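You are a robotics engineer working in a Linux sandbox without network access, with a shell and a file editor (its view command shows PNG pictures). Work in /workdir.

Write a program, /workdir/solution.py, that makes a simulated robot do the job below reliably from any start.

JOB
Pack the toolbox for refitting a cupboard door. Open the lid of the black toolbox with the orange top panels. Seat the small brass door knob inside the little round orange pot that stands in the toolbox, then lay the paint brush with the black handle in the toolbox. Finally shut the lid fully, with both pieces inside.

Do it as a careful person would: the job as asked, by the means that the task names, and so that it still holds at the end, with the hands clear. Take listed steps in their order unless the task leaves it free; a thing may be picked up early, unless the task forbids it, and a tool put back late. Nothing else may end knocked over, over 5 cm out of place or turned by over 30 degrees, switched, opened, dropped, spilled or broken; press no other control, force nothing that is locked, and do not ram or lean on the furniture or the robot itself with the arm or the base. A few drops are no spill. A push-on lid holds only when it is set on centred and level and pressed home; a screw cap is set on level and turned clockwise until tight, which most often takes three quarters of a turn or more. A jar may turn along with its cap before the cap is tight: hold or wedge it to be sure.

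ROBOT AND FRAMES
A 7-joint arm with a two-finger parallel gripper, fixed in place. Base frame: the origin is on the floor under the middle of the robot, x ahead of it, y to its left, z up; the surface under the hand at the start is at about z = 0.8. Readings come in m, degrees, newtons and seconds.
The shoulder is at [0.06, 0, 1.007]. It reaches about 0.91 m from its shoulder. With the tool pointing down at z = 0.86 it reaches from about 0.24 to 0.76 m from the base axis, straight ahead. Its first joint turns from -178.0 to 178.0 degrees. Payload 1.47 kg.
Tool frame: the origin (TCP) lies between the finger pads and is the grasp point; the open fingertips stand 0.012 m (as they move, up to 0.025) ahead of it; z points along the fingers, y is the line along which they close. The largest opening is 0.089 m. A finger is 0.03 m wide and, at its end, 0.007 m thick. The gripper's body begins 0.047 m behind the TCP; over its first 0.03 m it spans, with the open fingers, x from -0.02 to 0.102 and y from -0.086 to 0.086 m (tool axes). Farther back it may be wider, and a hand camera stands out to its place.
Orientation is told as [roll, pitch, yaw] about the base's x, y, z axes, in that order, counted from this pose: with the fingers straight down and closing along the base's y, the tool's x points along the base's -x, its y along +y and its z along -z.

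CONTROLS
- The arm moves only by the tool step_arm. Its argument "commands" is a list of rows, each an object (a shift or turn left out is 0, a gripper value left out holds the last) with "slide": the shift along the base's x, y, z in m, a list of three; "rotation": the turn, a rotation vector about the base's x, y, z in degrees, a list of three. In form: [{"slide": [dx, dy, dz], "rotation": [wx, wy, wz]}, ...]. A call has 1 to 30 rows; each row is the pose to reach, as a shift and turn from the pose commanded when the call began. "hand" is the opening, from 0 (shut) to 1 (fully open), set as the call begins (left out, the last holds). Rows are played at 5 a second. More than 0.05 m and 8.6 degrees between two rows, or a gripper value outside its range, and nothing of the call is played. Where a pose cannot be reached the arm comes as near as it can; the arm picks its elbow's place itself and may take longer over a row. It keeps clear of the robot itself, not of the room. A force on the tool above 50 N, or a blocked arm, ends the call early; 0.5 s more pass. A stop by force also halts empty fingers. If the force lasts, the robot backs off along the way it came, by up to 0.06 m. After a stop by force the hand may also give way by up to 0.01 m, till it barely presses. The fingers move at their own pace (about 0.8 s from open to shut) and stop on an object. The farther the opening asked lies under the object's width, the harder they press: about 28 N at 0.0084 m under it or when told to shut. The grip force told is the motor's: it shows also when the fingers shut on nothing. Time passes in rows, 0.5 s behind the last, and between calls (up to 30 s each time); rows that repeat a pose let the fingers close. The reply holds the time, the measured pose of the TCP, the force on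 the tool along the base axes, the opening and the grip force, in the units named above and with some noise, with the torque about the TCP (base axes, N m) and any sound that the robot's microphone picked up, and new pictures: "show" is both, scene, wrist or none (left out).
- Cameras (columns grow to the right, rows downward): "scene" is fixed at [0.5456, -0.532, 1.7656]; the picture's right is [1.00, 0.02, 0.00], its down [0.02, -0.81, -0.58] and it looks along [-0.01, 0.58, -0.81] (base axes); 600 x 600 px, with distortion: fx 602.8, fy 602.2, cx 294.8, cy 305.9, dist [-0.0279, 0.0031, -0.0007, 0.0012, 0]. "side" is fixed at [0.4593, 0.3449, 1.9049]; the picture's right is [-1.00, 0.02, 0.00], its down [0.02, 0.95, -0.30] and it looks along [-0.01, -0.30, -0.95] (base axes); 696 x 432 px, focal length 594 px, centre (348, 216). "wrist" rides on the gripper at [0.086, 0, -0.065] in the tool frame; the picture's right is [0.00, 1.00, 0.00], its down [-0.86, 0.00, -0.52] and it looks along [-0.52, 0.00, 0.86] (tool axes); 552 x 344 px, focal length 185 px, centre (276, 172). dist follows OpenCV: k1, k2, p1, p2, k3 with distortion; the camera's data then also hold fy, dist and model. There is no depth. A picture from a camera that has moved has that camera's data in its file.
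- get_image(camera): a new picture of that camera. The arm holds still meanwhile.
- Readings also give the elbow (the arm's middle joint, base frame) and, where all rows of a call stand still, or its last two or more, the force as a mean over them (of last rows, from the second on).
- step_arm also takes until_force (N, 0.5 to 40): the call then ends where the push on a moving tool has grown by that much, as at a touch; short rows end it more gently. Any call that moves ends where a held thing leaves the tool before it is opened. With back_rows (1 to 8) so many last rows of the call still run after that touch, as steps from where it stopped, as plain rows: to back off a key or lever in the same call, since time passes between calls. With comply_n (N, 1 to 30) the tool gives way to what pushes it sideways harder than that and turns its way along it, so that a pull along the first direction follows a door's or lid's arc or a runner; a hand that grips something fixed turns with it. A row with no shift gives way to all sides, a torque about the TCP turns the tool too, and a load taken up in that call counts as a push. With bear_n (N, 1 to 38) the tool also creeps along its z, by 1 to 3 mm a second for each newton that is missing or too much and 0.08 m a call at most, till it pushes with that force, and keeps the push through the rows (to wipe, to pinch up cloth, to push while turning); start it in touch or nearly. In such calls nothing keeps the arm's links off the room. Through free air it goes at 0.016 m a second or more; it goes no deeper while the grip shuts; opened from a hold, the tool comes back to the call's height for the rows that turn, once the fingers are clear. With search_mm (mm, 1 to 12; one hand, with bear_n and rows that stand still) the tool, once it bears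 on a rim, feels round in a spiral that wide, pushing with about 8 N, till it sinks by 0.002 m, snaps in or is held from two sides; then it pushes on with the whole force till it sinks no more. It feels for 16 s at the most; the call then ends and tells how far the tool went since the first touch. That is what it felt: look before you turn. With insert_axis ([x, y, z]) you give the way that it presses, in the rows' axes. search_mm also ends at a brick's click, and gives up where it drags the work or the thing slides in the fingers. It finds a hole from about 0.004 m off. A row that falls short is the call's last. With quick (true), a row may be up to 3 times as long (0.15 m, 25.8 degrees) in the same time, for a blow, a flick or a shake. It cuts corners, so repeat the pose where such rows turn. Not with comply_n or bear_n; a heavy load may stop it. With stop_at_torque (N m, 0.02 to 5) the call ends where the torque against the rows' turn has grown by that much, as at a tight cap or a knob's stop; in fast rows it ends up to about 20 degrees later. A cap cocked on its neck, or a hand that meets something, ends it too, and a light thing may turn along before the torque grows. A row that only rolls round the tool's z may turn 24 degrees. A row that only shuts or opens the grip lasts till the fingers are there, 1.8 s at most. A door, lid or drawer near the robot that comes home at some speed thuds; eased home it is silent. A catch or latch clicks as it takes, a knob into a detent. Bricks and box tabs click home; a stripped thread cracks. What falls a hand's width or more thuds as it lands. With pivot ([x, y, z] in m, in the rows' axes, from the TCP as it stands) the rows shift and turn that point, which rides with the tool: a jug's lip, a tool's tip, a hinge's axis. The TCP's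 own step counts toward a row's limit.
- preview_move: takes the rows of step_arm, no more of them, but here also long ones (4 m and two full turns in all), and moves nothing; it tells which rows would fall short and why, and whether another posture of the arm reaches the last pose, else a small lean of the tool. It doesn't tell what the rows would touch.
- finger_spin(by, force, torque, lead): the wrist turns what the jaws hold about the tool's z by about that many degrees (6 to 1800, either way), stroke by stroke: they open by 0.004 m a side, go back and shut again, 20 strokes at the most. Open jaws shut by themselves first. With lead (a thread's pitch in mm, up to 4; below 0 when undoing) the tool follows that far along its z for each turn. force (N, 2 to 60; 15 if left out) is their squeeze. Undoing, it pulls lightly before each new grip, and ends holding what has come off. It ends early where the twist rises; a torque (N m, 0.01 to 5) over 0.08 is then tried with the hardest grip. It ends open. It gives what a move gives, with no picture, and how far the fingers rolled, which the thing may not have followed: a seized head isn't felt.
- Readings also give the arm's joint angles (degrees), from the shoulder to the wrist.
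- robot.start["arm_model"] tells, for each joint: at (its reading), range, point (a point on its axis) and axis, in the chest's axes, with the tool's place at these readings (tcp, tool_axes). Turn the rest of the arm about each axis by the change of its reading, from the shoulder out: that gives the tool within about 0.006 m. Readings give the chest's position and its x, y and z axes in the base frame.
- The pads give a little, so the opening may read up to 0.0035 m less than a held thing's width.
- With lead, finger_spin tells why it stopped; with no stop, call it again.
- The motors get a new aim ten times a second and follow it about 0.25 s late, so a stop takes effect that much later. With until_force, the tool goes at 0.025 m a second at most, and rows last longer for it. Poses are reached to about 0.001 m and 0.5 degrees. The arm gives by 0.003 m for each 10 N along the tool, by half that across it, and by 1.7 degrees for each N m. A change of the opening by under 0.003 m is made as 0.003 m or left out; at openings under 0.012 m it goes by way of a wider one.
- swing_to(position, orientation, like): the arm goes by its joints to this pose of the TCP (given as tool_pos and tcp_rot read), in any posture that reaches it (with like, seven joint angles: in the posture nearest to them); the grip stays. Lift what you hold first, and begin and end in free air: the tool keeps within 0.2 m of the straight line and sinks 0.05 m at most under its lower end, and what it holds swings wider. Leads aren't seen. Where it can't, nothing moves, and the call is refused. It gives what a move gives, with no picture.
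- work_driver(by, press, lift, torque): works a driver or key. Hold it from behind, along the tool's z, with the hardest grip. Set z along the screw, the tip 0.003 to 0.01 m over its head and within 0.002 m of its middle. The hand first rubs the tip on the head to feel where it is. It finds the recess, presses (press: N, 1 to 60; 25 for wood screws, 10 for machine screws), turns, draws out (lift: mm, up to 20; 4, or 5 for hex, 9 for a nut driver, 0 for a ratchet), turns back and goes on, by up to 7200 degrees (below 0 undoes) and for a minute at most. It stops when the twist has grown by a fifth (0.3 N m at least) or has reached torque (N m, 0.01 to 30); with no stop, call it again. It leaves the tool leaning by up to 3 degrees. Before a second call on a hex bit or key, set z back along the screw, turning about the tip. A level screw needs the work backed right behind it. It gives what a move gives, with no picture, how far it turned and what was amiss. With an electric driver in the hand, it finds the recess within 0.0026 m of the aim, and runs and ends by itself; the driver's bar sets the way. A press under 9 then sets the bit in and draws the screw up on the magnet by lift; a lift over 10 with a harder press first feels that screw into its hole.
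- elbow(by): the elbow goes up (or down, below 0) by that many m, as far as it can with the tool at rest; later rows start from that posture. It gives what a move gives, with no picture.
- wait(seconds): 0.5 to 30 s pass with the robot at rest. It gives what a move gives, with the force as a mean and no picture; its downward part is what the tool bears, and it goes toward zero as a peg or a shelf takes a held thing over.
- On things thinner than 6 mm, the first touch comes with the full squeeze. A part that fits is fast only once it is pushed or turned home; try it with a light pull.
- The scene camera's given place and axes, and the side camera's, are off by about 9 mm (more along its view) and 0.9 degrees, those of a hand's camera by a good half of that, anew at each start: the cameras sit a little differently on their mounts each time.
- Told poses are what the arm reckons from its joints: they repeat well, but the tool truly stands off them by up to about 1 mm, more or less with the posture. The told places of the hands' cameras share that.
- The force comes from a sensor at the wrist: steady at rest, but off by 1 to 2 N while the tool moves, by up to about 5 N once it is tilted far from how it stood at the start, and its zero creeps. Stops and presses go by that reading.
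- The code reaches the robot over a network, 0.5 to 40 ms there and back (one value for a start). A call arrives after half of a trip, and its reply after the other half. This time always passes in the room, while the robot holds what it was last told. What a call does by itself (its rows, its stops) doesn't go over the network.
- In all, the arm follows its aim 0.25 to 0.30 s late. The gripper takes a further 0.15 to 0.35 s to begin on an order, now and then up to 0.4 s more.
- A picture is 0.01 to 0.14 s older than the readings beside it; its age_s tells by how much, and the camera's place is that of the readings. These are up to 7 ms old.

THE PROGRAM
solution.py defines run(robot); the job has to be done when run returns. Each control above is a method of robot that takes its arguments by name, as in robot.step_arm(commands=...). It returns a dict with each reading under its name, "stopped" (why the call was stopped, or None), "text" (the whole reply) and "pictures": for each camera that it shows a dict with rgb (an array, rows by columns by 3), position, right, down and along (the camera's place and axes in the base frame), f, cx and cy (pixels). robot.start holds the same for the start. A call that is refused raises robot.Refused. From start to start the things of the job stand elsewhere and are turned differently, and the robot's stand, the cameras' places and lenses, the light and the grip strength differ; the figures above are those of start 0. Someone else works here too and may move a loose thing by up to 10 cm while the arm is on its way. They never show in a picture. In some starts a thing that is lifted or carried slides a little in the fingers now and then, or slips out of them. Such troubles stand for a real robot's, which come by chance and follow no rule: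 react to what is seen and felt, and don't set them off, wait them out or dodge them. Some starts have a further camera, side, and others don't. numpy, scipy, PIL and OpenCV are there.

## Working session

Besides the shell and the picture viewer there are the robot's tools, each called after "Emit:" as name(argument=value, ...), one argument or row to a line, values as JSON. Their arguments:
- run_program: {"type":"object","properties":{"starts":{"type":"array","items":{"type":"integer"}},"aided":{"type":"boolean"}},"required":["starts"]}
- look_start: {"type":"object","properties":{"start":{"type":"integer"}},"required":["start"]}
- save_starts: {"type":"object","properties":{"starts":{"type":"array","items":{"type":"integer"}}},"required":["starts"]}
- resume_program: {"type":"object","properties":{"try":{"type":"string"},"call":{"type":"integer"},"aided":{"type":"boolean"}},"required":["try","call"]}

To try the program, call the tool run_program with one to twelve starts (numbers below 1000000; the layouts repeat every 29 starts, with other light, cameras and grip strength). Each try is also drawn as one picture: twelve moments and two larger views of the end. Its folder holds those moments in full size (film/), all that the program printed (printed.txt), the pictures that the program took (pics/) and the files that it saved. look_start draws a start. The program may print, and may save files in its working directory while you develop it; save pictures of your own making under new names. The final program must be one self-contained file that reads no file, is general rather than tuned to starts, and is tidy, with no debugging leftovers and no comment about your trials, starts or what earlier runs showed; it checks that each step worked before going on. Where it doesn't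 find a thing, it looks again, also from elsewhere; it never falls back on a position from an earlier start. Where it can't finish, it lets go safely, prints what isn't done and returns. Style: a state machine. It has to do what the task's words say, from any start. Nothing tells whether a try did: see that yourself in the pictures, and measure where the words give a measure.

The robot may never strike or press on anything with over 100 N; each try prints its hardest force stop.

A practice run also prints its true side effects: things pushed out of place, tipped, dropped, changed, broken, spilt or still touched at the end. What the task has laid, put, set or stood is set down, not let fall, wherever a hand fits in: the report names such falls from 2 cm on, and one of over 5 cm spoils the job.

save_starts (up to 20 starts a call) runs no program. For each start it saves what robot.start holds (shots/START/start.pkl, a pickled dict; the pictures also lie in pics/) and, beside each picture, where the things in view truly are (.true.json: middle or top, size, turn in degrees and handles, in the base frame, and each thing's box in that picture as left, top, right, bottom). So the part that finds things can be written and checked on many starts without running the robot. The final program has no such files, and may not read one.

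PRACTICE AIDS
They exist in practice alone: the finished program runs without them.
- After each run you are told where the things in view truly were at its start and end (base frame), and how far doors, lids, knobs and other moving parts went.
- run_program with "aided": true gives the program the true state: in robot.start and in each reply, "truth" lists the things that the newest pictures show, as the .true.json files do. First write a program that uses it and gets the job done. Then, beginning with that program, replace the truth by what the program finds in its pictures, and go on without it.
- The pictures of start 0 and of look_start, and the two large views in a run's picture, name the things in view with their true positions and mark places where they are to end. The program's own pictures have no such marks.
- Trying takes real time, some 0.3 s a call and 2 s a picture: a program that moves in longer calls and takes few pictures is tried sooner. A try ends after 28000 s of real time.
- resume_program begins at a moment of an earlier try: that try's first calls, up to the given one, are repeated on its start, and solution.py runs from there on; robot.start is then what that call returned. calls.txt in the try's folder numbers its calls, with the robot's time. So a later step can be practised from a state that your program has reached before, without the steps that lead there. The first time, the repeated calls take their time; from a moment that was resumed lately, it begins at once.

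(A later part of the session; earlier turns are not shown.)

```bash
cd /workdir/my; cat src/f_things.py
```

```text
# ---------------------------------------------------------------- finding the knob, the brush and the pot

def brass(rgb, grey):
    """How much richer and yellower than wood a colour is."""
    _, warm, hue = tones(rgb, grey)
    return ramp(warm + 0.3 * (np.minimum(hue, 0.9) - 0.55), 0.15, 0.24) * ramp(hue, 0.42, 0.5) * ramp(warm, 0.05, 0.08)


def orange(rgb, grey):
    _, warm, hue = tones(rgb, grey)
    return ramp(warm, 0.07, 0.14) * ramp(hue, 0.5, 0.42)


def knob_candidates(views, centre, reach, grey):
    """Middles of small brass patches at the height of centre, best first."""
    step = 0.003
    points = patch(centre, reach, step)
    colours = mosaic(views, points)
    image = np.where(np.isnan(colours[..., 0]), 0.1, brass(colours, grey))
    labels, _ = ndimage.label(image > 0.55)
    broad = (np.bincount(labels.ravel())[labels] * step ** 2 > 0.0021) & (labels > 0)
    score = disc_contrast(image * ~broad, 0.015, 0.01, step)[0] - 2.5 * disc_contrast(image, 0.027, 0.02, step)[1]
    peaks = (score == ndimage.maximum_filter(score, 21)) & (score > 0.1)
    return points[peaks][np.argsort(-score[peaks])]


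def spot_knob(views, centre, reach, grey):
    """The knob as a lone, round, yellow patch among all that is on the bench; None if there is none."""
    step = 0.003
    points = patch(centre + 0.026 * UP, reach, step)
    colours = mosaic(views, points)
    brightness, warm, hue = tones(colours, grey)
    yellow = ramp(warm, 0.03, 0.07) * ramp(hue, 0.52, 0.62) * (hue < 1.15) * (brightness > 0.6)
    yellow = np.where(np.isnan(colours[..., 0]), 0.2, yellow)
    rich = yellow * ramp(warm + 0.04 * ramp(brightness, 2.5, 3.2), 0.09, 0.13)
    rich = np.maximum(rich, 0.85 * cv2.morphologyEx(rich, cv2.MORPH_CLOSE, disc(0.01, step).astype("u1")))
    score = disc_contrast(rich, 0.015, 0.01, step)[0] - 2.5 * disc_contrast(yellow, 0.027, 0.02, step)[1]
    return Round(KNOB, points.reshape(-1, 3)[score.argmax()] - 0.026 * UP) if score.max() > 0.4 else None


KNOB_HEAD, KNOB_WIDTH = 0.029, 0.032
KNOB = rings((0.015, 0.0), (0.015, 0.003), (0.006, 0.004), (0.006, 0.017), (0.016, 0.025), (0.016, 0.032), (0.008, 0.035))
POT_RADIUS, POT_HEIGHT = 0.033, 0.044
POT = rings((0.0315, 0.0), (0.0335, POT_HEIGHT))


class Round:
    """A solid of revolution that stands on a level surface, or lies on it with its top towards heading."""

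    def __init__(self, shape, place, heading=None):
        self.shape, self.place, self.heading = shape, np.asarray(place, float), heading
        self.upright = heading is None

    def points(self):
        if self.upright:
            return self.place + self.shape
        lying = (self.shape - UP * self.shape[:, 2].max() / 2) @ (turn(UP, self.heading) @ turn([0, 1, 0], np.pi / 2)).T
        return self.place + lying - UP * lying[:, 2].min()

    def moved(self, place, spin):
        return Round(self.shape, place, None if self.upright else self.heading + spin)

    def balls(self):
        points = self.points()
        middle = (points.min(0) + points.max(0)) / 2
        return np.append(middle, np.linalg.norm(points - middle, axis=1).max())[None]


def silhouette(view, solid, grid):
    """Mask of the points of a level, square grid that the solid covers in a view."""
    rays = solid.points() - view.place
    hits = view.place + rays * (grid[0, 0, 2] - view.place[2]) / rays[:, 2:]
    circles = (16 * (hits - grid[0, 0])[:, :2] / (grid[0, 1, 0] - grid[0, 0, 0])).astype("i4").reshape(-1, RING, 2)
    mask = np.zeros(grid.shape[:2], "f4")
    for pair in zip(circles, circles[1:]):
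        cv2.fillConvexPoly(mask, cv2.convexHull(np.vstack(pair)), 1, shift=4)
    return mask


def warm_patch(colours, outside, grey):
    return ramp(tones(colours, grey)[1], 0.03, 0.075)


def brass_patch(colours, outside, grey):
    """Warm-coloured points, less those that have the colour of any wood that lies around."""
    warm = warm_patch(colours, outside, grey)
    wood = colours[outside & (warm > 0.9)]
    if len(wood) < 0.1 * outside.sum():
        return warm
    change = np.log((colours + 5) / (np.median(wood, 0) + 5))
    shade = change.mean(-1, keepdims=True)
    tint = np.linalg.norm(change - shade, axis=-1)
    return warm * np.maximum(ramp(tint, 0.07, 0.14), ramp(np.abs(shade[..., 0] + 0.15), 0.35, 0.55))


def fit_round(views, shape, seed, floor, patch_of, grey):
    """Fits a standing or lying solid to the coloured patch at a point in the views; None if it does not fit."""
    size, headings = np.abs(shape[:, 0]).max(), [None, *rad(np.arange(0, 360, 15))]
    for _ in range(2):
        grid, best = patch(seed, 2.4 * size, size / 20), (-np.inf,)
        radius = np.linalg.norm(grid - seed, axis=-1) / size
        colours, seen = (np.array(a, "f4") for a in zip(*[view.sample(grid) for view in views]))
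        warm = seen * patch_of(colours, (seen > 0) & (radius > 1.7), grey).astype("f4")
        for heading in headings:
            masks = np.array([silhouette(view, Round(shape, [*seed[:2], floor], heading), grid) for view in views])
            score = sum(cv2.filter2D(evidence, -1, mask, borderType=cv2.BORDER_CONSTANT)
                        for evidence, mask in zip(warm - 0.5 * seen, masks))
            score = np.where(radius < 0.9, score, -np.inf) * (1.05 if heading is None else 1)
            if score.max() > best[0]:
                best = (score.max(), grid.reshape(-1, 3)[score.argmax()], heading, masks)
        _, seed, heading, masks = best
        headings = [None] + ([] if heading is None else list(heading + rad(np.arange(-12, 13, 3))))
    common, either = (warm * masks).sum(), np.maximum(warm * (radius < 1.7), masks * seen).sum()
    in_view = ((masks * seen).sum((1, 2)) > 0.8 * masks.sum((1, 2))).any()
    return Round(shape, [*seed[:2], floor], heading) if in_view and common > 0.5 * either else None


def floor_under(box, point):
    return FLOOR if box.footprint_distance(point) < -0.01 else BENCH


def gloss(view, knob, grey):
    """How far the highlights on a knob stand out from the rest of it; wood and paint have none."""
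    grid = patch(knob.place + 0.024 * UP, 0.035, 0.001)
    colours, seen = view.sample(grid)
    brightness, warm, _ = tones(colours, grey)
    inside = brightness[seen & (warm > 0.04) & (cv2.erode(silhouette(view, knob, grid), np.ones((5, 5), "u1")) > 0)]
    return np.log(np.divide(*np.percentile(inside, [97, 25]))) if len(inside) > 50 else 0.0


def find_knob(view, near, reach, box, grey):
    """The knob within reach of a point, or None."""
    for seed in knob_candidates([view], near * [1, 1, 0] + (BENCH + 0.024) * UP, reach + 0.05, grey)[:4]:
        knob = fit_round([view], KNOB, seed, floor_under(box, seed), brass_patch, grey)
        if knob is not None and np.linalg.norm((seed - near)[:2]) < reach and gloss(view, knob, grey) > 0.3:
            return knob
    return None


def beyond_outline(view, knob, grey):
    """Soft mask of a view: the coloured things beside the knob or, if it lies within one, all that is around that."""
    colour = np.log((cv2.GaussianBlur(view.rgb, (0, 0), 1) + 8) / (grey + 8))
    coloured = (np.linalg.norm(colour - colour.mean(-1, keepdims=True), axis=-1) > 0.13).astype("f4")
    if view.sample(knob.place + rings((0.029, 0.016))[None], coloured)[0].mean() > 0.65:
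        mask = 1 - cv2.erode(cv2.dilate(coloured, np.ones((5, 5), "u1")), disc(7, 1).astype("u1"))
    else:
        mask = coloured * cv2.erode(view.without(knob.points()).visible, disc(4.5, 1).astype("u1"))
    return cv2.GaussianBlur(mask, (0, 0), 2.5)


def knob_share(views, pot, grey):
    """How much of a knob-sized patch in the pot is yellower than the pot, in the view that shows most."""
    points, shares = patch(pot.place + 0.028 * UP, 0.034, 0.001), []
    mouth = np.linalg.norm((points - pot.place)[..., :2], axis=-1) < 0.016
    for view in views:
        _, warm, hue = tones(cv2.blur(np.nan_to_num(mosaic([view], points)), (4, 4)), grey)
        shares.append(disc_contrast(ramp(hue, 0.4, 0.5) * ramp(warm, 0.05, 0.08), 0.014, 0.002, 0.001)[0][mouth].max())
    return max(shares)


def hollowness(view, pot):
    """Evidence that a lying pot's heading points to its mouth, which is unevenly lit, and not to its flat base."""
    across, up, _ = np.moveaxis(patch(0, 0.026, 0.001), -1, 0)
    end = pot.place + POT_RADIUS * UP + POT_HEIGHT / 2 * level(pot.heading)
    colours, seen = view.sample(end + across[..., None] * level(pot.heading + np.pi / 2) + up[..., None] * UP)
    red = np.log(colours[..., 0] + 10)[seen & (np.hypot(across, up) < 0.026)]
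    facing = ramp(unit(view.place - end) @ level(pot.heading), 0.2, 0.5)
    return (np.subtract(*np.percentile(red, [90, 10])) - 0.3) * facing if len(red) else 0.0


def floor_points(box, height, step=0.002):
    x, y = np.meshgrid(np.arange(-0.194, 0.195, step), np.arange(-0.094, 0.095, step))
    return box.to_base(np.stack([x, y, np.full_like(x, height)], -1))


def find_pot(views, box, grey):
    """The orange pot in the open toolbox, standing or lying; None if it does not show."""
    views, points = into_the_box(views, box), floor_points(box, FLOOR + POT_HEIGHT / 2)
    share = disc_contrast(orange(mosaic(views, points), grey), 0.028, 0.01, 0.002)[0]
    if share.max() < 0.55:
        return None
    return fit_round(views, POT, points[share > 0.95 * share.max()].mean(0), FLOOR, warm_patch, grey)


def find_contents(views, box, pot, grey):
    """The pot and the tool beside it as solids (end, end, radius, top) in the box's frame."""
    ends = box.to_local(pot.points()).reshape(2, -1, 3).mean(1)
    solids = [(ends[0], ends[1] + 0.05 * UP * pot.upright, POT_RADIUS + 0.001, pot.points()[:, 2].max())]
    middle = pot.points().mean(0)
    points = floor_points(box, FLOOR + 0.016)
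    colours = mosaic([view.without(middle + 1.25 * (pot.points() - middle)) for view in views], points)
    local = box.to_local(points)
    coloured = local[ndimage.binary_opening(orange(colours, grey) > 0.5, np.ones((3, 3)))]
    if len(coloured) < 20:
        return solids
    centre = coloured.mean(0)
    along = np.linalg.svd(coloured - centre, full_matrices=False)[2][0]
    first, last = np.percentile((coloured - centre) @ along, [0.5, 99.5])
    solids.append((centre + (first + 0.012) * along, centre + (last - 0.011) * along, 0.0165, RIM))
    brightness = tones(colours, grey)[0]
    shiny = local[brightness > 1.35 * ndimage.median_filter(brightness, 15) + 0.1] - centre
    reach = shiny[np.abs(shiny @ np.cross(UP, along)) < 0.007] @ along
    side = 1 if (reach > last + 0.01).sum() > (reach < first - 0.01).sum() else -1
    return solids + [(centre, centre + side * 0.15 * along, 0.004, RIM)]


BRUSH_EDGE = np.array([(-0.110, 0.007), (-0.05, 0.0105), (-0.01, 0.007), (0.009, 0.0245), (0.11, 0.0245)])
BRUSH_BANDS = (0.0245, 0.0545, 0.094)
BRUSH_THICKNESS = 0.016


class Brush:
    """The black-handled brush lying flat; its x runs from the handle to the bristles."""

    def __init__(self, place, yaw):
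        self.place, self.yaw, self.axes = np.asarray(place, float), yaw, turn(UP, yaw)

    def points(self):
        return self.place + brush_outline() @ self.axes.T

    def moved(self, place, spin):
        return Brush(place, self.yaw + spin)

    def balls(self):
        x = np.linspace(-0.1, 0.1, 9)
        centres = self.place + x[:, None] * self.axes[:, 0] + BRUSH_THICKNESS / 2 * UP
        return np.column_stack([centres, np.where(x < 0, 0.014, 0.026)])


def brush_outline():
    x, side = combinations(np.linspace(-0.11, 0.11, 23), [-1, 0, 1])
    return np.column_stack([x, side * np.interp(x, *BRUSH_EDGE.T), 0 * x])


def brush_candidates(views, centre, reach, grey, least=0.6):
    """Brushes lying at the height of centre, best first: brown bristles, a steel band, then a black handle."""
    step = 0.003
    points = patch(centre + 0.012 * UP, reach, step)
    brightness, warm, _ = tones(mosaic(views, points), grey)
    brown = ramp(warm, 0.035, 0.065) * ramp(warm, 0.16, 0.13) * ramp(brightness, 2.7, 2.2)
    steel = ramp(brightness, 1.2, 1.7) * (0.3 + 0.7 * ramp(warm, 0.01, -0.008)) * ramp(warm, 0.05, 0.02)
    black = ramp(brightness, 1.9, 1.45) * ramp(np.abs(warm), 0.06, 0.03) * (brightness > 0.05)
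    parts = [(brown, [.062, .075, .088], [-.007, .007]), (brown, [.062, .088], [-.018, .018]),
             (steel, [.032, .04, .047], [-.018, 0]), (steel, [.032, .04, .047], [0, .018]),
             (black, [.009, .018], [-.017, 0, .017]), (black, [-.1, -.08, -.06], [0]), (black, [-.04, -.02, -.005], [0]),
             (1 - brown, [.104], [-.018, 0, .018]), (1 - brown, [.062, .088], [-.033, .033])]
    inside, around = disc_contrast(brown, 0.021, 0.018, step)
    likely = (inside - around).ravel()
    order = np.argsort(-likely)[:1200]
    seeds = points.reshape(-1, 3)[order[likely[order] > 0.35]]
    if not len(seeds):
        return []
    index, yaw = combinations(np.arange(len(seeds)), rad(np.arange(0, 360, 5)))
    poses = np.column_stack([(seeds[index] - 0.075 * level(yaw))[:, :2], yaw])
    score = 1.0
    for image, xs, ys in parts:
        cells = (place_points(poses, np.column_stack(combinations(xs, ys, [0.0]))) - points[0, 0]) / step
        score = score * ndimage.map_coordinates(image, [cells[..., 1], cells[..., 0]], order=1).mean(1)
    found = []
    while score.max() > least and len(found) < 3:
        best = poses[score.argmax()]
        found.append(Brush([best[0], best[1], centre[2]], best[2]))
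        score[(np.linalg.norm(poses[:, :2] - best[:2], axis=1) < 0.04) & (np.abs(wrap(poses[:, 2] - best[2])) < 0.6)] = 0
    return found


def fit_brush(views, brush):
    """Refines a brush's pose on its outline and on the bands across its head."""
    x, side = combinations(np.r_[np.linspace(-0.1, -0.02, 9), -0.003, 0.003, np.linspace(0.014, 0.09, 8)], [-1, 1])
    band, y = combinations(BRUSH_BANDS, np.linspace(-0.02, 0.02, 5))
    marks = np.vstack([np.column_stack([x, side * np.interp(x, *BRUSH_EDGE.T), 0.01 + 0 * x]),
                       np.column_stack([band, y, 0.014 + 0 * y])])
    normals = np.array([[0, 1, 0]] * len(x) + [[1, 0, 0]] * len(y))
    marks[:, 2] += brush.place[2]
    pose = np.array([*brush.place[:2], brush.yaw])
    for step in (0.002, 0.0007):
        offsets = step * np.arange(-4, 5)
        poses = pose + np.column_stack(combinations(offsets, offsets, 12 * offsets))
        score, across = 0, (0.001 + step / 2) * normals
        for view in views:
            (a, seen), (b, _) = (view.sample(place_points(poses, marks + s * across)) for s in (1, -1))
            change = np.linalg.norm(np.log((a + 10) / (b + 10)), axis=-1)
            score = score + np.where(seen.all(0), np.sqrt(change), 0).sum(1)
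        pose = poses[np.argmax(score)] if np.max(score) > 0 else pose
    return Brush([pose[0], pose[1], brush.place[2]], pose[2])


def find_brush(view, near, reach, box, grey):
    found = brush_candidates([view], near * [1, 1, 0] + floor_under(box, near) * UP, reach + 0.1, grey, 0.45)
    return fit_brush([view], found[0]) if found else None


def brush_in_box(views, box, grey):
    """Whether the brush lies within the walls of the open toolbox, where it is in shadow."""
    found = brush_candidates(views, box.to_base([0, 0, FLOOR]), 0.22, 0.75 * grey, 0.03)
    return any(box.footprint_distance(brush.points()).max() < 0 for brush in found)


def looks_the_same(first, second, brush):
    """Whether a second view shows the place where the brush lay as the first one did, and not shifted."""
    x, y = np.meshgrid(np.arange(-0.114, 0.115, 0.002), np.arange(-0.03, 0.031, 0.002))
    points = brush.place + np.stack([x, y, 0.011 + 0 * x], -1) @ brush.axes.T
    before, seen = first.sample(points)
    seen &= np.abs(y) < np.interp(x, *BRUSH_EDGE.T) + 0.005
    likeness = []
    for shift in [0, *(0.018 * level(brush.yaw + rad([0, 90, 180, 270])))]:
        after, also_seen = second.sample(points + shift)
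        a, b = (np.log(cv2.blur(colours, (3, 3))[seen & also_seen].mean(-1) + 15) for colours in (before, after))
        likeness.append(np.corrcoef(a, b)[0, 1] if len(a) > 300 else 0)
    return likeness[0] > max(0.5, *likeness[1:])
```

```bash
cd /workdir/my; cat src/h_plan.py
```

```text
# ---------------------------------------------------------------- ways to work the lid

HANDLE_OPENING = 0.027
HANDLE_DEPTH = fingertip(HANDLE_THICKNESS) - 0.010
STAND_OFF = 0.035
LEANS = rad([-30, -15, 0, 15, 30, 42, 54, 64])
SWIVELS = (0, 35, -35, 70, -70)


def handle_pose(box, grip, back=0.0):
    """Tool pose on the handle. grip: shift along the bar, side of the camera, lean along the bar, and the lean
    across it with the lid shut and open; between those the bar rolls in the fingers."""
    shift, side, along, shut, opened = grip
    axes = box.lid_axes() @ turn([1, 0, 0], shut + (opened - shut) * box.lid / LID_OPEN) @ hand_frame(side, along)
    bar = box.on_lid(HANDLE + np.multiply.outer(shift, [1, 0, 0]))
    return bar - (HANDLE_DEPTH + back) * axes[..., 2], axes


def handle_station(box, grips, back=0.0, opening=HANDLE_OPENING):
    return (*handle_pose(box, grips, back), {"opening": opening, "box": box, "close": True, "on_handle": True})


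def handle_stations(boxes, grips):
    """Stations for taking the handle, leading it through these poses of the toolbox and letting go."""
    return ([handle_station(boxes[0], grips, back) for back in (STAND_OFF, 0)]
            + [handle_station(box, grips, 0, HANDLE_THICKNESS) for box in boxes[1:-1]]
            + [handle_station(boxes[-1], grips, back) for back in (0, STAND_OFF)])


def plan_swing(room, now=None):
    """Ways to swing the lid from where it stands, best first: a grip on the handle and the posture before it."""
    grips = np.array(combinations([0, -0.025, 0.025], [0, np.pi], LEANS, rad([-45, -25, 0, 25, 45]),
                                  rad([-20, 0, 20, 35, 45, 54])))
    shift, _, along, shut, opened = grips
    cost = 6 * np.abs(shift) + 0.5 * along ** 2 + 0.3 * (shut ** 2 + opened ** 2) + 0.25 * np.abs(opened - shut)
    boxes = [room.box.with_lid(lid) for lid in np.linspace(LID_OPEN, 0, 6)]
    stations = [handle_station(boxes[0], grips)] + handle_stations(boxes, grips)
    return [(grips[:, index], track[1 if room.box.lid else -1])
            for index, track, _ in motions(room, stations, cost, now, SWIVELS)]


# ---------------------------------------------------------------- ways to slide the toolbox

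SLIDE_STEP = np.array([0.016, 0.016, rad(5)])
TWIST = rad(18)


def awkwardness(poses):
    """How far box poses lie, in degrees, outside those that let the arm reach round the lid and all of the floor.

    The lid must not open straight away from the robot, nor stand straight between it and the box.
    """
    offset = poses[:, :2] - SHOULDER[:2]
    distance = np.linalg.norm(offset, axis=1)
    hinge = np.degrees(np.abs(wrap(poses[:, 2] + np.pi / 2 - np.arctan2(offset[:, 1], offset[:, 0]))))
    least = np.interp(distance, [0.35, 0.5, 0.6, 0.7, 0.8], [30, 52, 66, 76, 90])
    most = np.interp(distance, [0.5, 0.6, 0.75, 0.8], [170, 138, 128, 115])
    return np.maximum(np.maximum(least - hinge, hinge - most), 0) + 300 * np.maximum(np.abs(distance - 0.54) - 0.2, 0)


def slide_tree(box, clearance, depth):
    """Poses that the box can be slid to without touching anything or leaving the bench.

    Returns a lattice of poses, the cost of getting to each, and the pose that each is best reached from.
    """
    index = np.indices((29, 29, 53)).reshape(3, -1).T
    poses, start = box.pose() + (index - [14, 14, 26]) * SLIDE_STEP, len(index) // 2
    x, y = combinations(np.linspace(-1, 1, 29), np.linspace(-1, 1, 17))
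    edge = np.column_stack([x * HALF_LENGTH, y * HALF_WIDTH, 0 * x])[np.maximum(np.abs(x), np.abs(y)) == 1]
    gap = read_map(clearance, place_points(poses, edge)).min(1)
    support = read_map(depth, place_points(poses, np.array([[0, 0, 0], [0, 0.05, 0]]))).min(1)
    free = (gap > min(0.006, gap[start] - 0.002)) & (support > min(0.08, support[start] - 0.002))
    toll = 1 + 3 * ramp(gap, 0.03, 0.0) ** 2
    links = []
    for step in np.indices((3, 3, 3)).reshape(3, -1).T[:13] - 1:
        a = np.flatnonzero(free & ((index + step >= 0) & (index + step <= index[-1])).all(1))
        b = a + step @ [29 * 53, 53, 1]
        length = np.linalg.norm(step * SLIDE_STEP * SLIDE_SCALE) * (toll[a] + toll[b]) / 2
        links.append(np.column_stack([length, a, b])[free[b]])
    length, a, b = np.vstack(links).T
    graph = sparse.csr_matrix((length, (a.astype(int), b.astype(int))), shape=(len(index),) * 2)
    cost, parents = dijkstra(graph, directed=False, indices=start, return_predecessors=True)
    return poses, cost + 0.03 * toll, parents


def slide_courses(box, clearance, depth):
    """Yields courses (rows of poses) that take the box to where it is easier to work at, the most promising first."""
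    poses, cost, parents = slide_tree(box, clearance, depth)
    cost, tried = cost + 0.02 * awkwardness(poses), box.pose()
    for _ in range(30):
        cost[np.linalg.norm((poses - tried) * SLIDE_SCALE, axis=1) < 0.03] = np.inf
        chain = [cost.argmin()]
        if np.isinf(cost[chain[0]]):
            return
        while parents[chain[-1]] >= 0:
            chain.append(parents[chain[-1]])
        course, tried = poses[chain[::-1]], poses[chain[0]]
        course[1:-1] = (course[:-2] + 2 * course[1:-1] + course[2:]) / 4
        yield course


def with_twist(course):
    """The toolbox along a course as the hand has to aim it: turned ahead, since it lags behind."""
    ahead = course + np.outer(np.sign(np.gradient(course[:, 2]).round(2)), [0, 0, TWIST])
    return [Toolbox(*pose) for pose in (course[0], *ahead[1:], course[-1])]


def plan_drag(room, course, now):
    """Ways to lead the shut box along a course, best first: a grip on the handle and the posture before it."""
    grips = np.array(combinations([0.0], [0, np.pi], LEANS, rad([0, -15, 15, -30, 30, -45, 45]), [0.0]))
    cost = grips[2] ** 2 + 2 * grips[3] ** 2
    stations = handle_stations(with_twist(course), grips)
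    return [(grips[:, index], track[0]) for index, track, _ in motions(room, stations, cost, now, SWIVELS)]


# ---------------------------------------------------------------- ways to pick and place

PITCHES = rad([-42, -30, -20, -10, 0, 10, 20, 30, 42, 54, 64])


class Move:
    """A planned reach: the tool's pose at the thing, the place above it, and the arm's posture there.

    leeway is how far the hand's pitch may differ from the one that the thing was picked with.
    """
    leeway = rad(35)

    def __init__(self, stations, index, track, cost, **details):
        self.place, self.axes = (part[index] for part in stations[0][:2])
        self.above, self.opening = stations[-1][0][index], stations[0][2]["opening"]
        self.posture, self.cost = track[-1], cost
        self.__dict__.update({name: values[index] for name, values in details.items()})

    def resembles(self, other, within=0.02):
        return np.linalg.norm(self.place - other.place) < within and np.trace(self.axes.T @ other.axes) > 2.6


def reaches(room, place, axes, opening, lift, cost, now, **details):
    """The straight reaches down to these tool poses that the arm can make, cheapest first."""
    arguments = {"opening": opening, "close": True}
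    stations = [(place + share * lift, axes, arguments) for share in (0, 0.45, 1)]
    cost = cost + sum(toll(place, axes, opening, lift) for toll in room.tolls)
    return [Move(stations, *found, **details) for found in motions(room, stations, cost, now)]


def outline_toll(view, mask, heights):
    """A toll on reaches whose fingers, on their way down or as they shut, pass low over what is masked in a view."""
    tops = ndimage.grey_dilation(heights, 11) + 0.006

    def toll(place, axes, opening, lift):
        x, side, out, back = combinations([-0.015, 0, 0.015], [1, -1], [0, 0.5, 1], [0, 0.015, 0.03, 0.045])
        y = KNOB_WIDTH / 2 + 0.003 + out * ((opening - KNOB_WIDTH) / 2 + 0.004 + back / 4)
        points = place[:, None] + np.swapaxes(axes @ np.array([x, side * y, fingertip(opening) - back]), 1, 2)
        way_down = [points[:, back == 0] + rise * unit(lift)[..., None, :] for rise in (0.02, 0.04)]
        points = np.concatenate([points, *way_down], 1)
        over = view.sample(points, mask)[0] * (points[..., 2] < tops[cell_of(points)])
        return 10 * over.max(1) + 10 * over.mean(1)

    return toll


def tip_drop(axes, opening):
    """How far the lowest corner of the fingertips lies below their middle."""
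    return 0.015 * np.abs(axes[..., 2, 0]) + (opening / 2 + 0.007) * np.abs(axes[..., 2, 1])


def pick_lift(floor, axes):
    return 0.14 * UP if floor > BENCH else 0.09 * unit(1.5 * UP - axes[..., 2])


def mismatch_cost(places, pitch, weight):
    """Cost of the best of these ways to set a thing down, for each pitch of the hand that it is picked with."""
    costs, pitches, leeways = np.array([(np.inf, 0, 0)] + [(move.cost, move.pitch, move.leeway) for move in places]).T
    change = pitches - pitch[:, None]
    return np.where(np.abs(change) <= leeways, costs + weight * change ** 2, np.inf).min(1)


class Piece:
    """A thing to be handled: where it was last seen, and how far it has got."""

    def __init__(self, parkings):
        self.thing, self.near, self.doubted = None, np.array([0.55, 0.0, BENCH]), np.zeros(3)
        self.stowed = self.abandoned = False
        self.fetches, self.parkings_left = 0, parkings
        self.failed = []

    def untried(self, moves):
        """The moves, with those that are like one that failed put last."""
        return sorted(moves, key=lambda move: move.cost + 2 * sum(map(move.resembles, self.failed)))

    def crowded(self, room, reach):
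        return read_map(distance_map(SHOULDER, room.heights > LOW_THINGS), self.thing.points()).min() < reach

    def plan_pick(self, room, places=None, now=None):
        """The best way to take the piece, or None; given places, it has to suit one of them.

        Where a mapped thing stands too close, the fingers may feel their way down beside it.
        """
        moves = self.untried(self.picks(room, self.thing, places, now))
        if (not moves or room.tolls and moves[0].cost > 5) and self.crowded(room, 0.03):
            moves = self.untried(moves + self.picks(room.softened(self.thing.points(), 0.025), self.thing, places, now))
        return moves[0] if moves else None

    def attitudes(self, grasp):
        """Ways to stand the piece as it is held, best first: the thing, and the tool's place and axes on it."""
        return [(self.thing, grasp.place, grasp.axes)]

    def plan_parking(self, room, bench, clearance, grasp, now, uses=None):
        """A way to put the piece, so held, on a bare part of the bench where it can be taken for one of these uses.

        If none are given, it is to go into the open toolbox next.
        """
        later = room if uses else room.with_box(room.box.with_lid(LID_OPEN))
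        clearance = np.minimum(clearance, distance_map(SHOULDER, bench.cords | (room.box.footprint_distance(GRID) < 0.015)))
        spots = GRID[::3, ::3][(bench.bare & (bench.depth > 0.04) & (np.abs(GRID_RADIUS - 0.55) < 0.25))[::3, ::3]]
        index, spin = combinations(np.arange(len(spots)), rad(np.arange(0, 360, 20)))
        poses, places = np.column_stack([spots[index, :2], spin]), uses or self.places(later)
        for thing, place, axes in self.attitudes(grasp):
            points = place_points(poses, thing.points()[::4] - thing.place)
            gap = np.minimum(read_map(clearance, points), read_map(bench.depth, points) - 0.015).min(1)
            free, gap = poses[gap > 0.012], gap[gap > 0.012]
            place = place_points(free, (place - thing.place + (BENCH + 0.001) * UP)[None])[:, 0]
            axes = turn(UP, free[:, 2]) @ axes
            cost = (ramp(gap, 0.05, 0.0) + 2 * ramp(later.box.distances(place + 0.2 * UP)[0], 0.22, 0.0)
                    + 8 * np.maximum(np.abs(np.linalg.norm((place - SHOULDER)[:, :2], axis=1) - 0.5) - 0.12, 0)
                    + np.linalg.norm(place - grasp.place, axis=1))
            moves, chosen = reaches(room, place, axes, grasp.opening, pick_lift(BENCH, axes), cost, now, pose=free), []
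            for move in self.untried(moves):
                if len(chosen) < 16 and not any(move.resembles(other, 0.07) for other in chosen):
                    move.thing = thing.moved([*move.pose[:2], BENCH], move.pose[2])
                    move.cost += min([pick.cost for pick in self.picks(later, move.thing, places, None)] + [np.inf])
                    chosen.append(move)
            chosen = [move for move in self.untried(chosen) if np.isfinite(move.cost)]
            if chosen:
                return chosen[0]
        return None


class KnobPiece(Piece):
    name, widths, slack = "the knob", (0.024, 0.049), 0.012
    find = staticmethod(find_knob)

    def recheck(self, first, second, box, grey):
        """How far the knob lies off its place in a second view; None if it has gone."""
        seen = find_knob(second, self.thing.place, 0.03, box, grey)
        if seen is None or seen.upright != self.thing.upright or np.linalg.norm(seen.place - self.thing.place) > 0.012:
            return None
        return seen.place - self.thing.place

    def picks(self, room, knob, places, now):
        """Ways to take the knob by its head or, if it lies, by either end; leaning in from the head's end stands it up."""
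        asides = [0.009] if knob.upright else [0.009, 0.014, 0.02, 0.026]
        facing, pitch, roll, aside = combinations(rad(np.arange(0, 360, 15)), PITCHES, rad([0, -12, 12, -24, 24]),
                                                  np.r_[0, asides, np.negative(asides)])
        heading = facing + (knob.heading or 0)
        axes = hand_frame(heading, pitch, roll)
        cost = 0.5 * pitch ** 2 + 0.3 * np.maximum(-pitch, 0) + 12 * roll ** 2 + 120 * np.abs(aside)
        if knob.upright:
            point, opening = (KNOB_HEAD - 0.005 * bool(self.failed)) * UP, 0.056
            cost += 0 if places is None else mismatch_cost(places, pitch, 2.0)
        else:
            point, opening = KNOB_WIDTH / 2 * UP + 0.004 * level(knob.heading), 0.06
            rights = (np.cos(facing) > 0.99) & (pitch < rad(-15)) | (np.cos(facing) < -0.99) & (pitch > rad(50))
            cost += 3 * ~rights + 3 * np.sin(2 * facing) ** 2
        depth = np.minimum((point[2] - 0.002 - tip_drop(axes, KNOB_WIDTH)) / -axes[:, 2, 2], 0.007)
        pinch = knob.place + point + aside[:, None] * level(heading)
        place = pinch - (fingertip(KNOB_WIDTH) - depth)[:, None] * axes[..., 2]
        if not knob.upright:
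            ends = (knob.place + point + np.outer([0.007, -0.02], level(knob.heading)) - place[:, None]) @ axes
            on_pads = (np.abs(ends[..., 0]) < 0.0125) & (ends[..., 2] < fingertip(KNOB_WIDTH) - 0.002)
            cost[(np.abs(aside) > 0.01) & ~on_pads.any(1)] = np.inf
        return reaches(room, place, axes, opening, pick_lift(knob.place[2], axes), cost, now, pitch=pitch)

    def attitudes(self, grasp):
        """A knob that has fallen over is stood up again if the grip allows that; a little tilt rights itself."""
        knob, stood = self.thing, []
        for tilt in [] if knob.upright or abs(grasp.axes[:, 1] @ level(knob.heading)) > 0.3 else rad([90, 76]):
            spin = turn(np.cross(level(knob.heading), UP), tilt)
            grip, axes = 0.018 * UP + spin @ (grasp.place - knob.place - KNOB_WIDTH / 2 * UP), spin @ grasp.axes
            if grip[2] + fingertip(KNOB_WIDTH) * axes[2, 2] - tip_drop(axes, KNOB_WIDTH) > -0.004:
                stood.append((Round(KNOB, knob.place), knob.place + grip, axes))
        return stood + super().attitudes(grasp)

    def places(self, room, grasp=None, now=None):
        """Ways to hold the knob in the pot's mouth. As long as the pot has not been seen, either end of the box will do."""
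        ends = [-0.6 * HALF_LENGTH, 0.6 * HALF_LENGTH] if room.pot is None else [room.pot.place[0]]
        x, heading, pitch, roll = combinations(ends, room.box.yaw + rad(np.arange(0, 360, 15)), PITCHES,
                                               rad([0, -10, 10, -20, 20]))
        pot = room.box.to_base(np.column_stack([x, 0 * x + (0 if room.pot is None else room.pot.place[1]), 0 * x + FLOOR]))
        axes, tip = hand_frame(heading, pitch, roll), fingertip(KNOB_WIDTH)
        middle = apply(axes, 0.004 * UP if grasp is None else grasp.load[0, :3] * [1, 0, 1] - tip * UP)
        tips = pot - middle * [1, 1, 0] + (POT_HEIGHT + 0.002 + tip_drop(axes, KNOB_WIDTH + 0.006))[:, None] * UP
        cost = 1.5 * pitch ** 2 + 5 * roll ** 2 + (0 if grasp is None else 4 * (pitch - grasp.pitch) ** 2)
        return reaches(room, tips - tip * axes[..., 2], axes, KNOB_WIDTH + 0.006, 0.125 * UP, cost, now, pitch=pitch)


class PotPiece(Piece):
    """A pot that lies on its side is taken by its two ends, tilted past its tipping point and let down on its base."""
    name, widths, slack = "the pot", (0.036, 0.05), 0.012
    REACH = fingertip(POT_HEIGHT) + 0.011

    def picks(self, room, pot, places, now):
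        side, pitch = combinations(rad([90, -90]), PITCHES)
        axes = hand_frame(pot.heading + side, pitch)
        cost = pitch ** 2 + [min([move.cost for move in places if move.side == s] + [np.inf]) for s in side]
        place = pot.place + POT_RADIUS * UP - self.REACH * axes[..., 2]
        return reaches(room.without_pot(), place, axes, POT_HEIGHT + 0.02, 0.15 * UP, cost, now, side=side)

    def places(self, room, grasp=None, now=None):
        """Ways to tip the pot over so that it comes to stand as near to where it lay as there is room."""
        room, shifts = room.without_pot(), np.arange(-0.04, 0.041, 0.008)
        x, y, heading, tilt = combinations(shifts, shifts, rad(np.arange(0, 360, 15)), rad([44, 52, 60]))
        spot, tilted = room.pot.place + np.column_stack([x, y, 0 * x]), turn(UP, heading) @ turn([0, -1, 0], tilt)
        middle = spot + POT_RADIUS * level(heading) + apply(tilted, [POT_HEIGHT / 2, 0, POT_RADIUS])
        held = middle[:, None] + np.swapaxes(tilted @ (POT - POT_HEIGHT / 2 * UP)[:, ::-1].T, 1, 2)
        spare = room.floor_spare(np.concatenate([held, spot[:, None] + POT], 1))
        sides = rad([90, -90]) if grasp is None else [grasp.side]
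        index, side, pitch = combinations(np.flatnonzero(spare > 0.002), sides, PITCHES[:-2])
        axes = room.box.axes @ tilted[index] @ hand_frame(side, pitch)
        cost = (30 * np.hypot(x, y) + 3 * (rad(60) - tilt) + ramp(spare, 0.012, 0))[index] + pitch ** 2
        place = room.box.to_base(middle[index]) - self.REACH * axes[..., 2]
        return reaches(room, place, axes, POT_HEIGHT + 0.008, -0.17 * axes[..., 2], cost, now, side=side)


class BrushPiece(Piece):
    name, widths, slack = "the brush", (0.01, 0.027), 0.022
    find = staticmethod(find_brush)
    GRIPS = list(zip(*combinations([-0.035, -0.06, -0.085], [0, np.pi])))
    WIDTH, RELEASE = 0.021, 0.027

    def recheck(self, first, second, box, grey):
        return np.zeros(3) if looks_the_same(first, second, self.thing) else None

    def picks(self, room, brush, places, now):
        """Ways to take the brush by its handle; a grip is a place along the brush and the side of the camera."""
        grip, pitch, roll = combinations(range(len(self.GRIPS)), PITCHES, rad([0, -8, 8, -16, 16, -24, 24, -32, 32]))
        along, side = np.array(self.GRIPS)[grip].T
        axes = hand_frame(brush.yaw + side, pitch, roll)
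        depth = (BRUSH_THICKNESS / 2 - 0.001 - tip_drop(axes, self.RELEASE)) / -axes[:, 2, 2]
        point = brush.place + along[:, None] * brush.axes[:, 0] + BRUSH_THICKNESS / 2 * UP
        place = point - (fingertip(self.WIDTH) - depth)[:, None] * axes[..., 2]
        cost = 0.8 * pitch ** 2 + 8 * roll ** 2 + 8 * (along.max() - along)
        for i in range(len(self.GRIPS) if places is not None else 0):
            cost[grip == i] += mismatch_cost([move for move in places if move.grip == i], pitch[grip == i], 8.0)
        lift = pick_lift(brush.place[2], axes)
        return reaches(room, place, axes, 0.034, lift, cost, now, grip=grip, pitch=pitch, depth=depth)

    def places(self, room, grasp=None, now=None):
        """Ways to lay the brush on the box's floor, as it is held or else with any grip."""
        if grasp is None:
            return [move for grip in range(len(self.GRIPS)) for move in self.lays(room, grip, PITCHES, 0.004, 0.0, now)]
        changes = rad([0, -10, 10, -20, 20, -34, 34])
        return self.lays(room, grasp.grip, grasp.pitch + changes, grasp.depth, 8 * changes ** 2, now)

    def lays(self, room, grip, pitches, depth, pitch_cost, now):
        (along, side), (beds, spare) = self.GRIPS[grip], brush_beds(room)
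        bed, which, roll = combinations(range(len(beds)), range(len(pitches)), rad([0, -7, 7, -14, 14, -21, 21]))
        yaw, pitch = room.box.yaw + beds[bed, 2], pitches[which]
        axes = hand_frame(yaw + side, pitch, roll)
        height = np.maximum(BRUSH_THICKNESS / 2 + 0.02 * np.abs(roll), tip_drop(axes, self.RELEASE) - depth * axes[:, 2, 2])
        point = room.box.to_base(beds[bed] * [1, 1, 0]) + along * level(yaw) + (FLOOR + height)[:, None] * UP
        place = point - (fingertip(self.WIDTH) - depth) * axes[..., 2]
        cost = (0.5 * pitches ** 2 + pitch_cost)[which] + 3 * roll ** 2 + 1.5 * ramp(spare[bed], 0.018, 0) ** 2
        return reaches(room, place, axes, self.RELEASE, 0.145 * UP, cost, now, pitch=pitch, grip=np.full_like(bed, grip))

    def strokes(self, room, bench, knob):
        """Ways to sweep a knob from beyond reach nearer with the side of the brush's head, held level."""
        grip, pitch, roll, slant = combinations(range(len(self.GRIPS)), np.union1d(PITCHES, -PITCHES), rad([0, -12, 12]),
                                                rad(np.outer([1, -1], [12, 18, 25, 35, 50])))
        along, side = np.array(self.GRIPS)[grip].T
        yaw = np.arctan2(knob.place[1], knob.place[0] - SHOULDER[0]) + slant
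        middle = knob.place - 0.075 * level(yaw) - 0.056 * level(yaw + np.sign(slant) * np.pi / 2)
        sweep, axes = 0.1 * level(yaw + np.sign(slant) * rad(110)), hand_frame(yaw + side, pitch, roll)
        tips = middle + along[:, None] * level(yaw) + (0.004 + tip_drop(axes, self.WIDTH))[:, None] * UP
        outline = place_points(np.column_stack([middle[:, :2], yaw]), brush_outline())
        swept = np.concatenate([outline + share * sweep[:, None] for share in (0, 0.5, 1, 1.4)], 1)
        tall = (room.heights > LOW_THINGS) & (GRID_RADIUS < 0.9) | (room.box.footprint_distance(GRID) < 0)
        free, clearance = read_map(distance_map(SHOULDER, tall), swept).min(1) > 0.01, bench.clearance([])
        cost = 4 * (1 - np.abs(slant)) + 10 * roll ** 2 + np.where(free, 0, np.inf)
        cost += 3 * ramp(read_map(clearance, knob.place + 0.8 * sweep), 0.04, 0)
        cost += 2 * (read_map(clearance, swept) < 0).mean(1)
        cost += ramp(read_map(bench.depth, knob.place + sweep), 0.04, 0)
        place, arguments = tips - fingertip(self.WIDTH) * axes[..., 2], {"opening": self.WIDTH, "close": True}
        stations = [(place + shift, axes, arguments) for shift in (0, sweep, sweep + 0.07 * UP, 0.07 * UP)]
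        return [Move(stations, *found, grip=grip, pitch=pitch, sweep=sweep, leeway=0 * pitch)
                for found in motions(room, stations, cost)]


def brush_beds(room):
    """Poses in the box's frame where the brush lies free on the floor, and their room to spare."""
    beds = np.column_stack(combinations(np.arange(-0.075, 0.076, 0.025), np.arange(-0.064, 0.065, 0.004),
                                        rad(np.add.outer([0, 180], [0, -7, 7, -15, 15, -25, 25]))))
    spare = room.floor_spare(place_points(beds, brush_outline() + (FLOOR + 0.015) * UP))
    return beds[spare > 0.005], spare[spare > 0.005]
```

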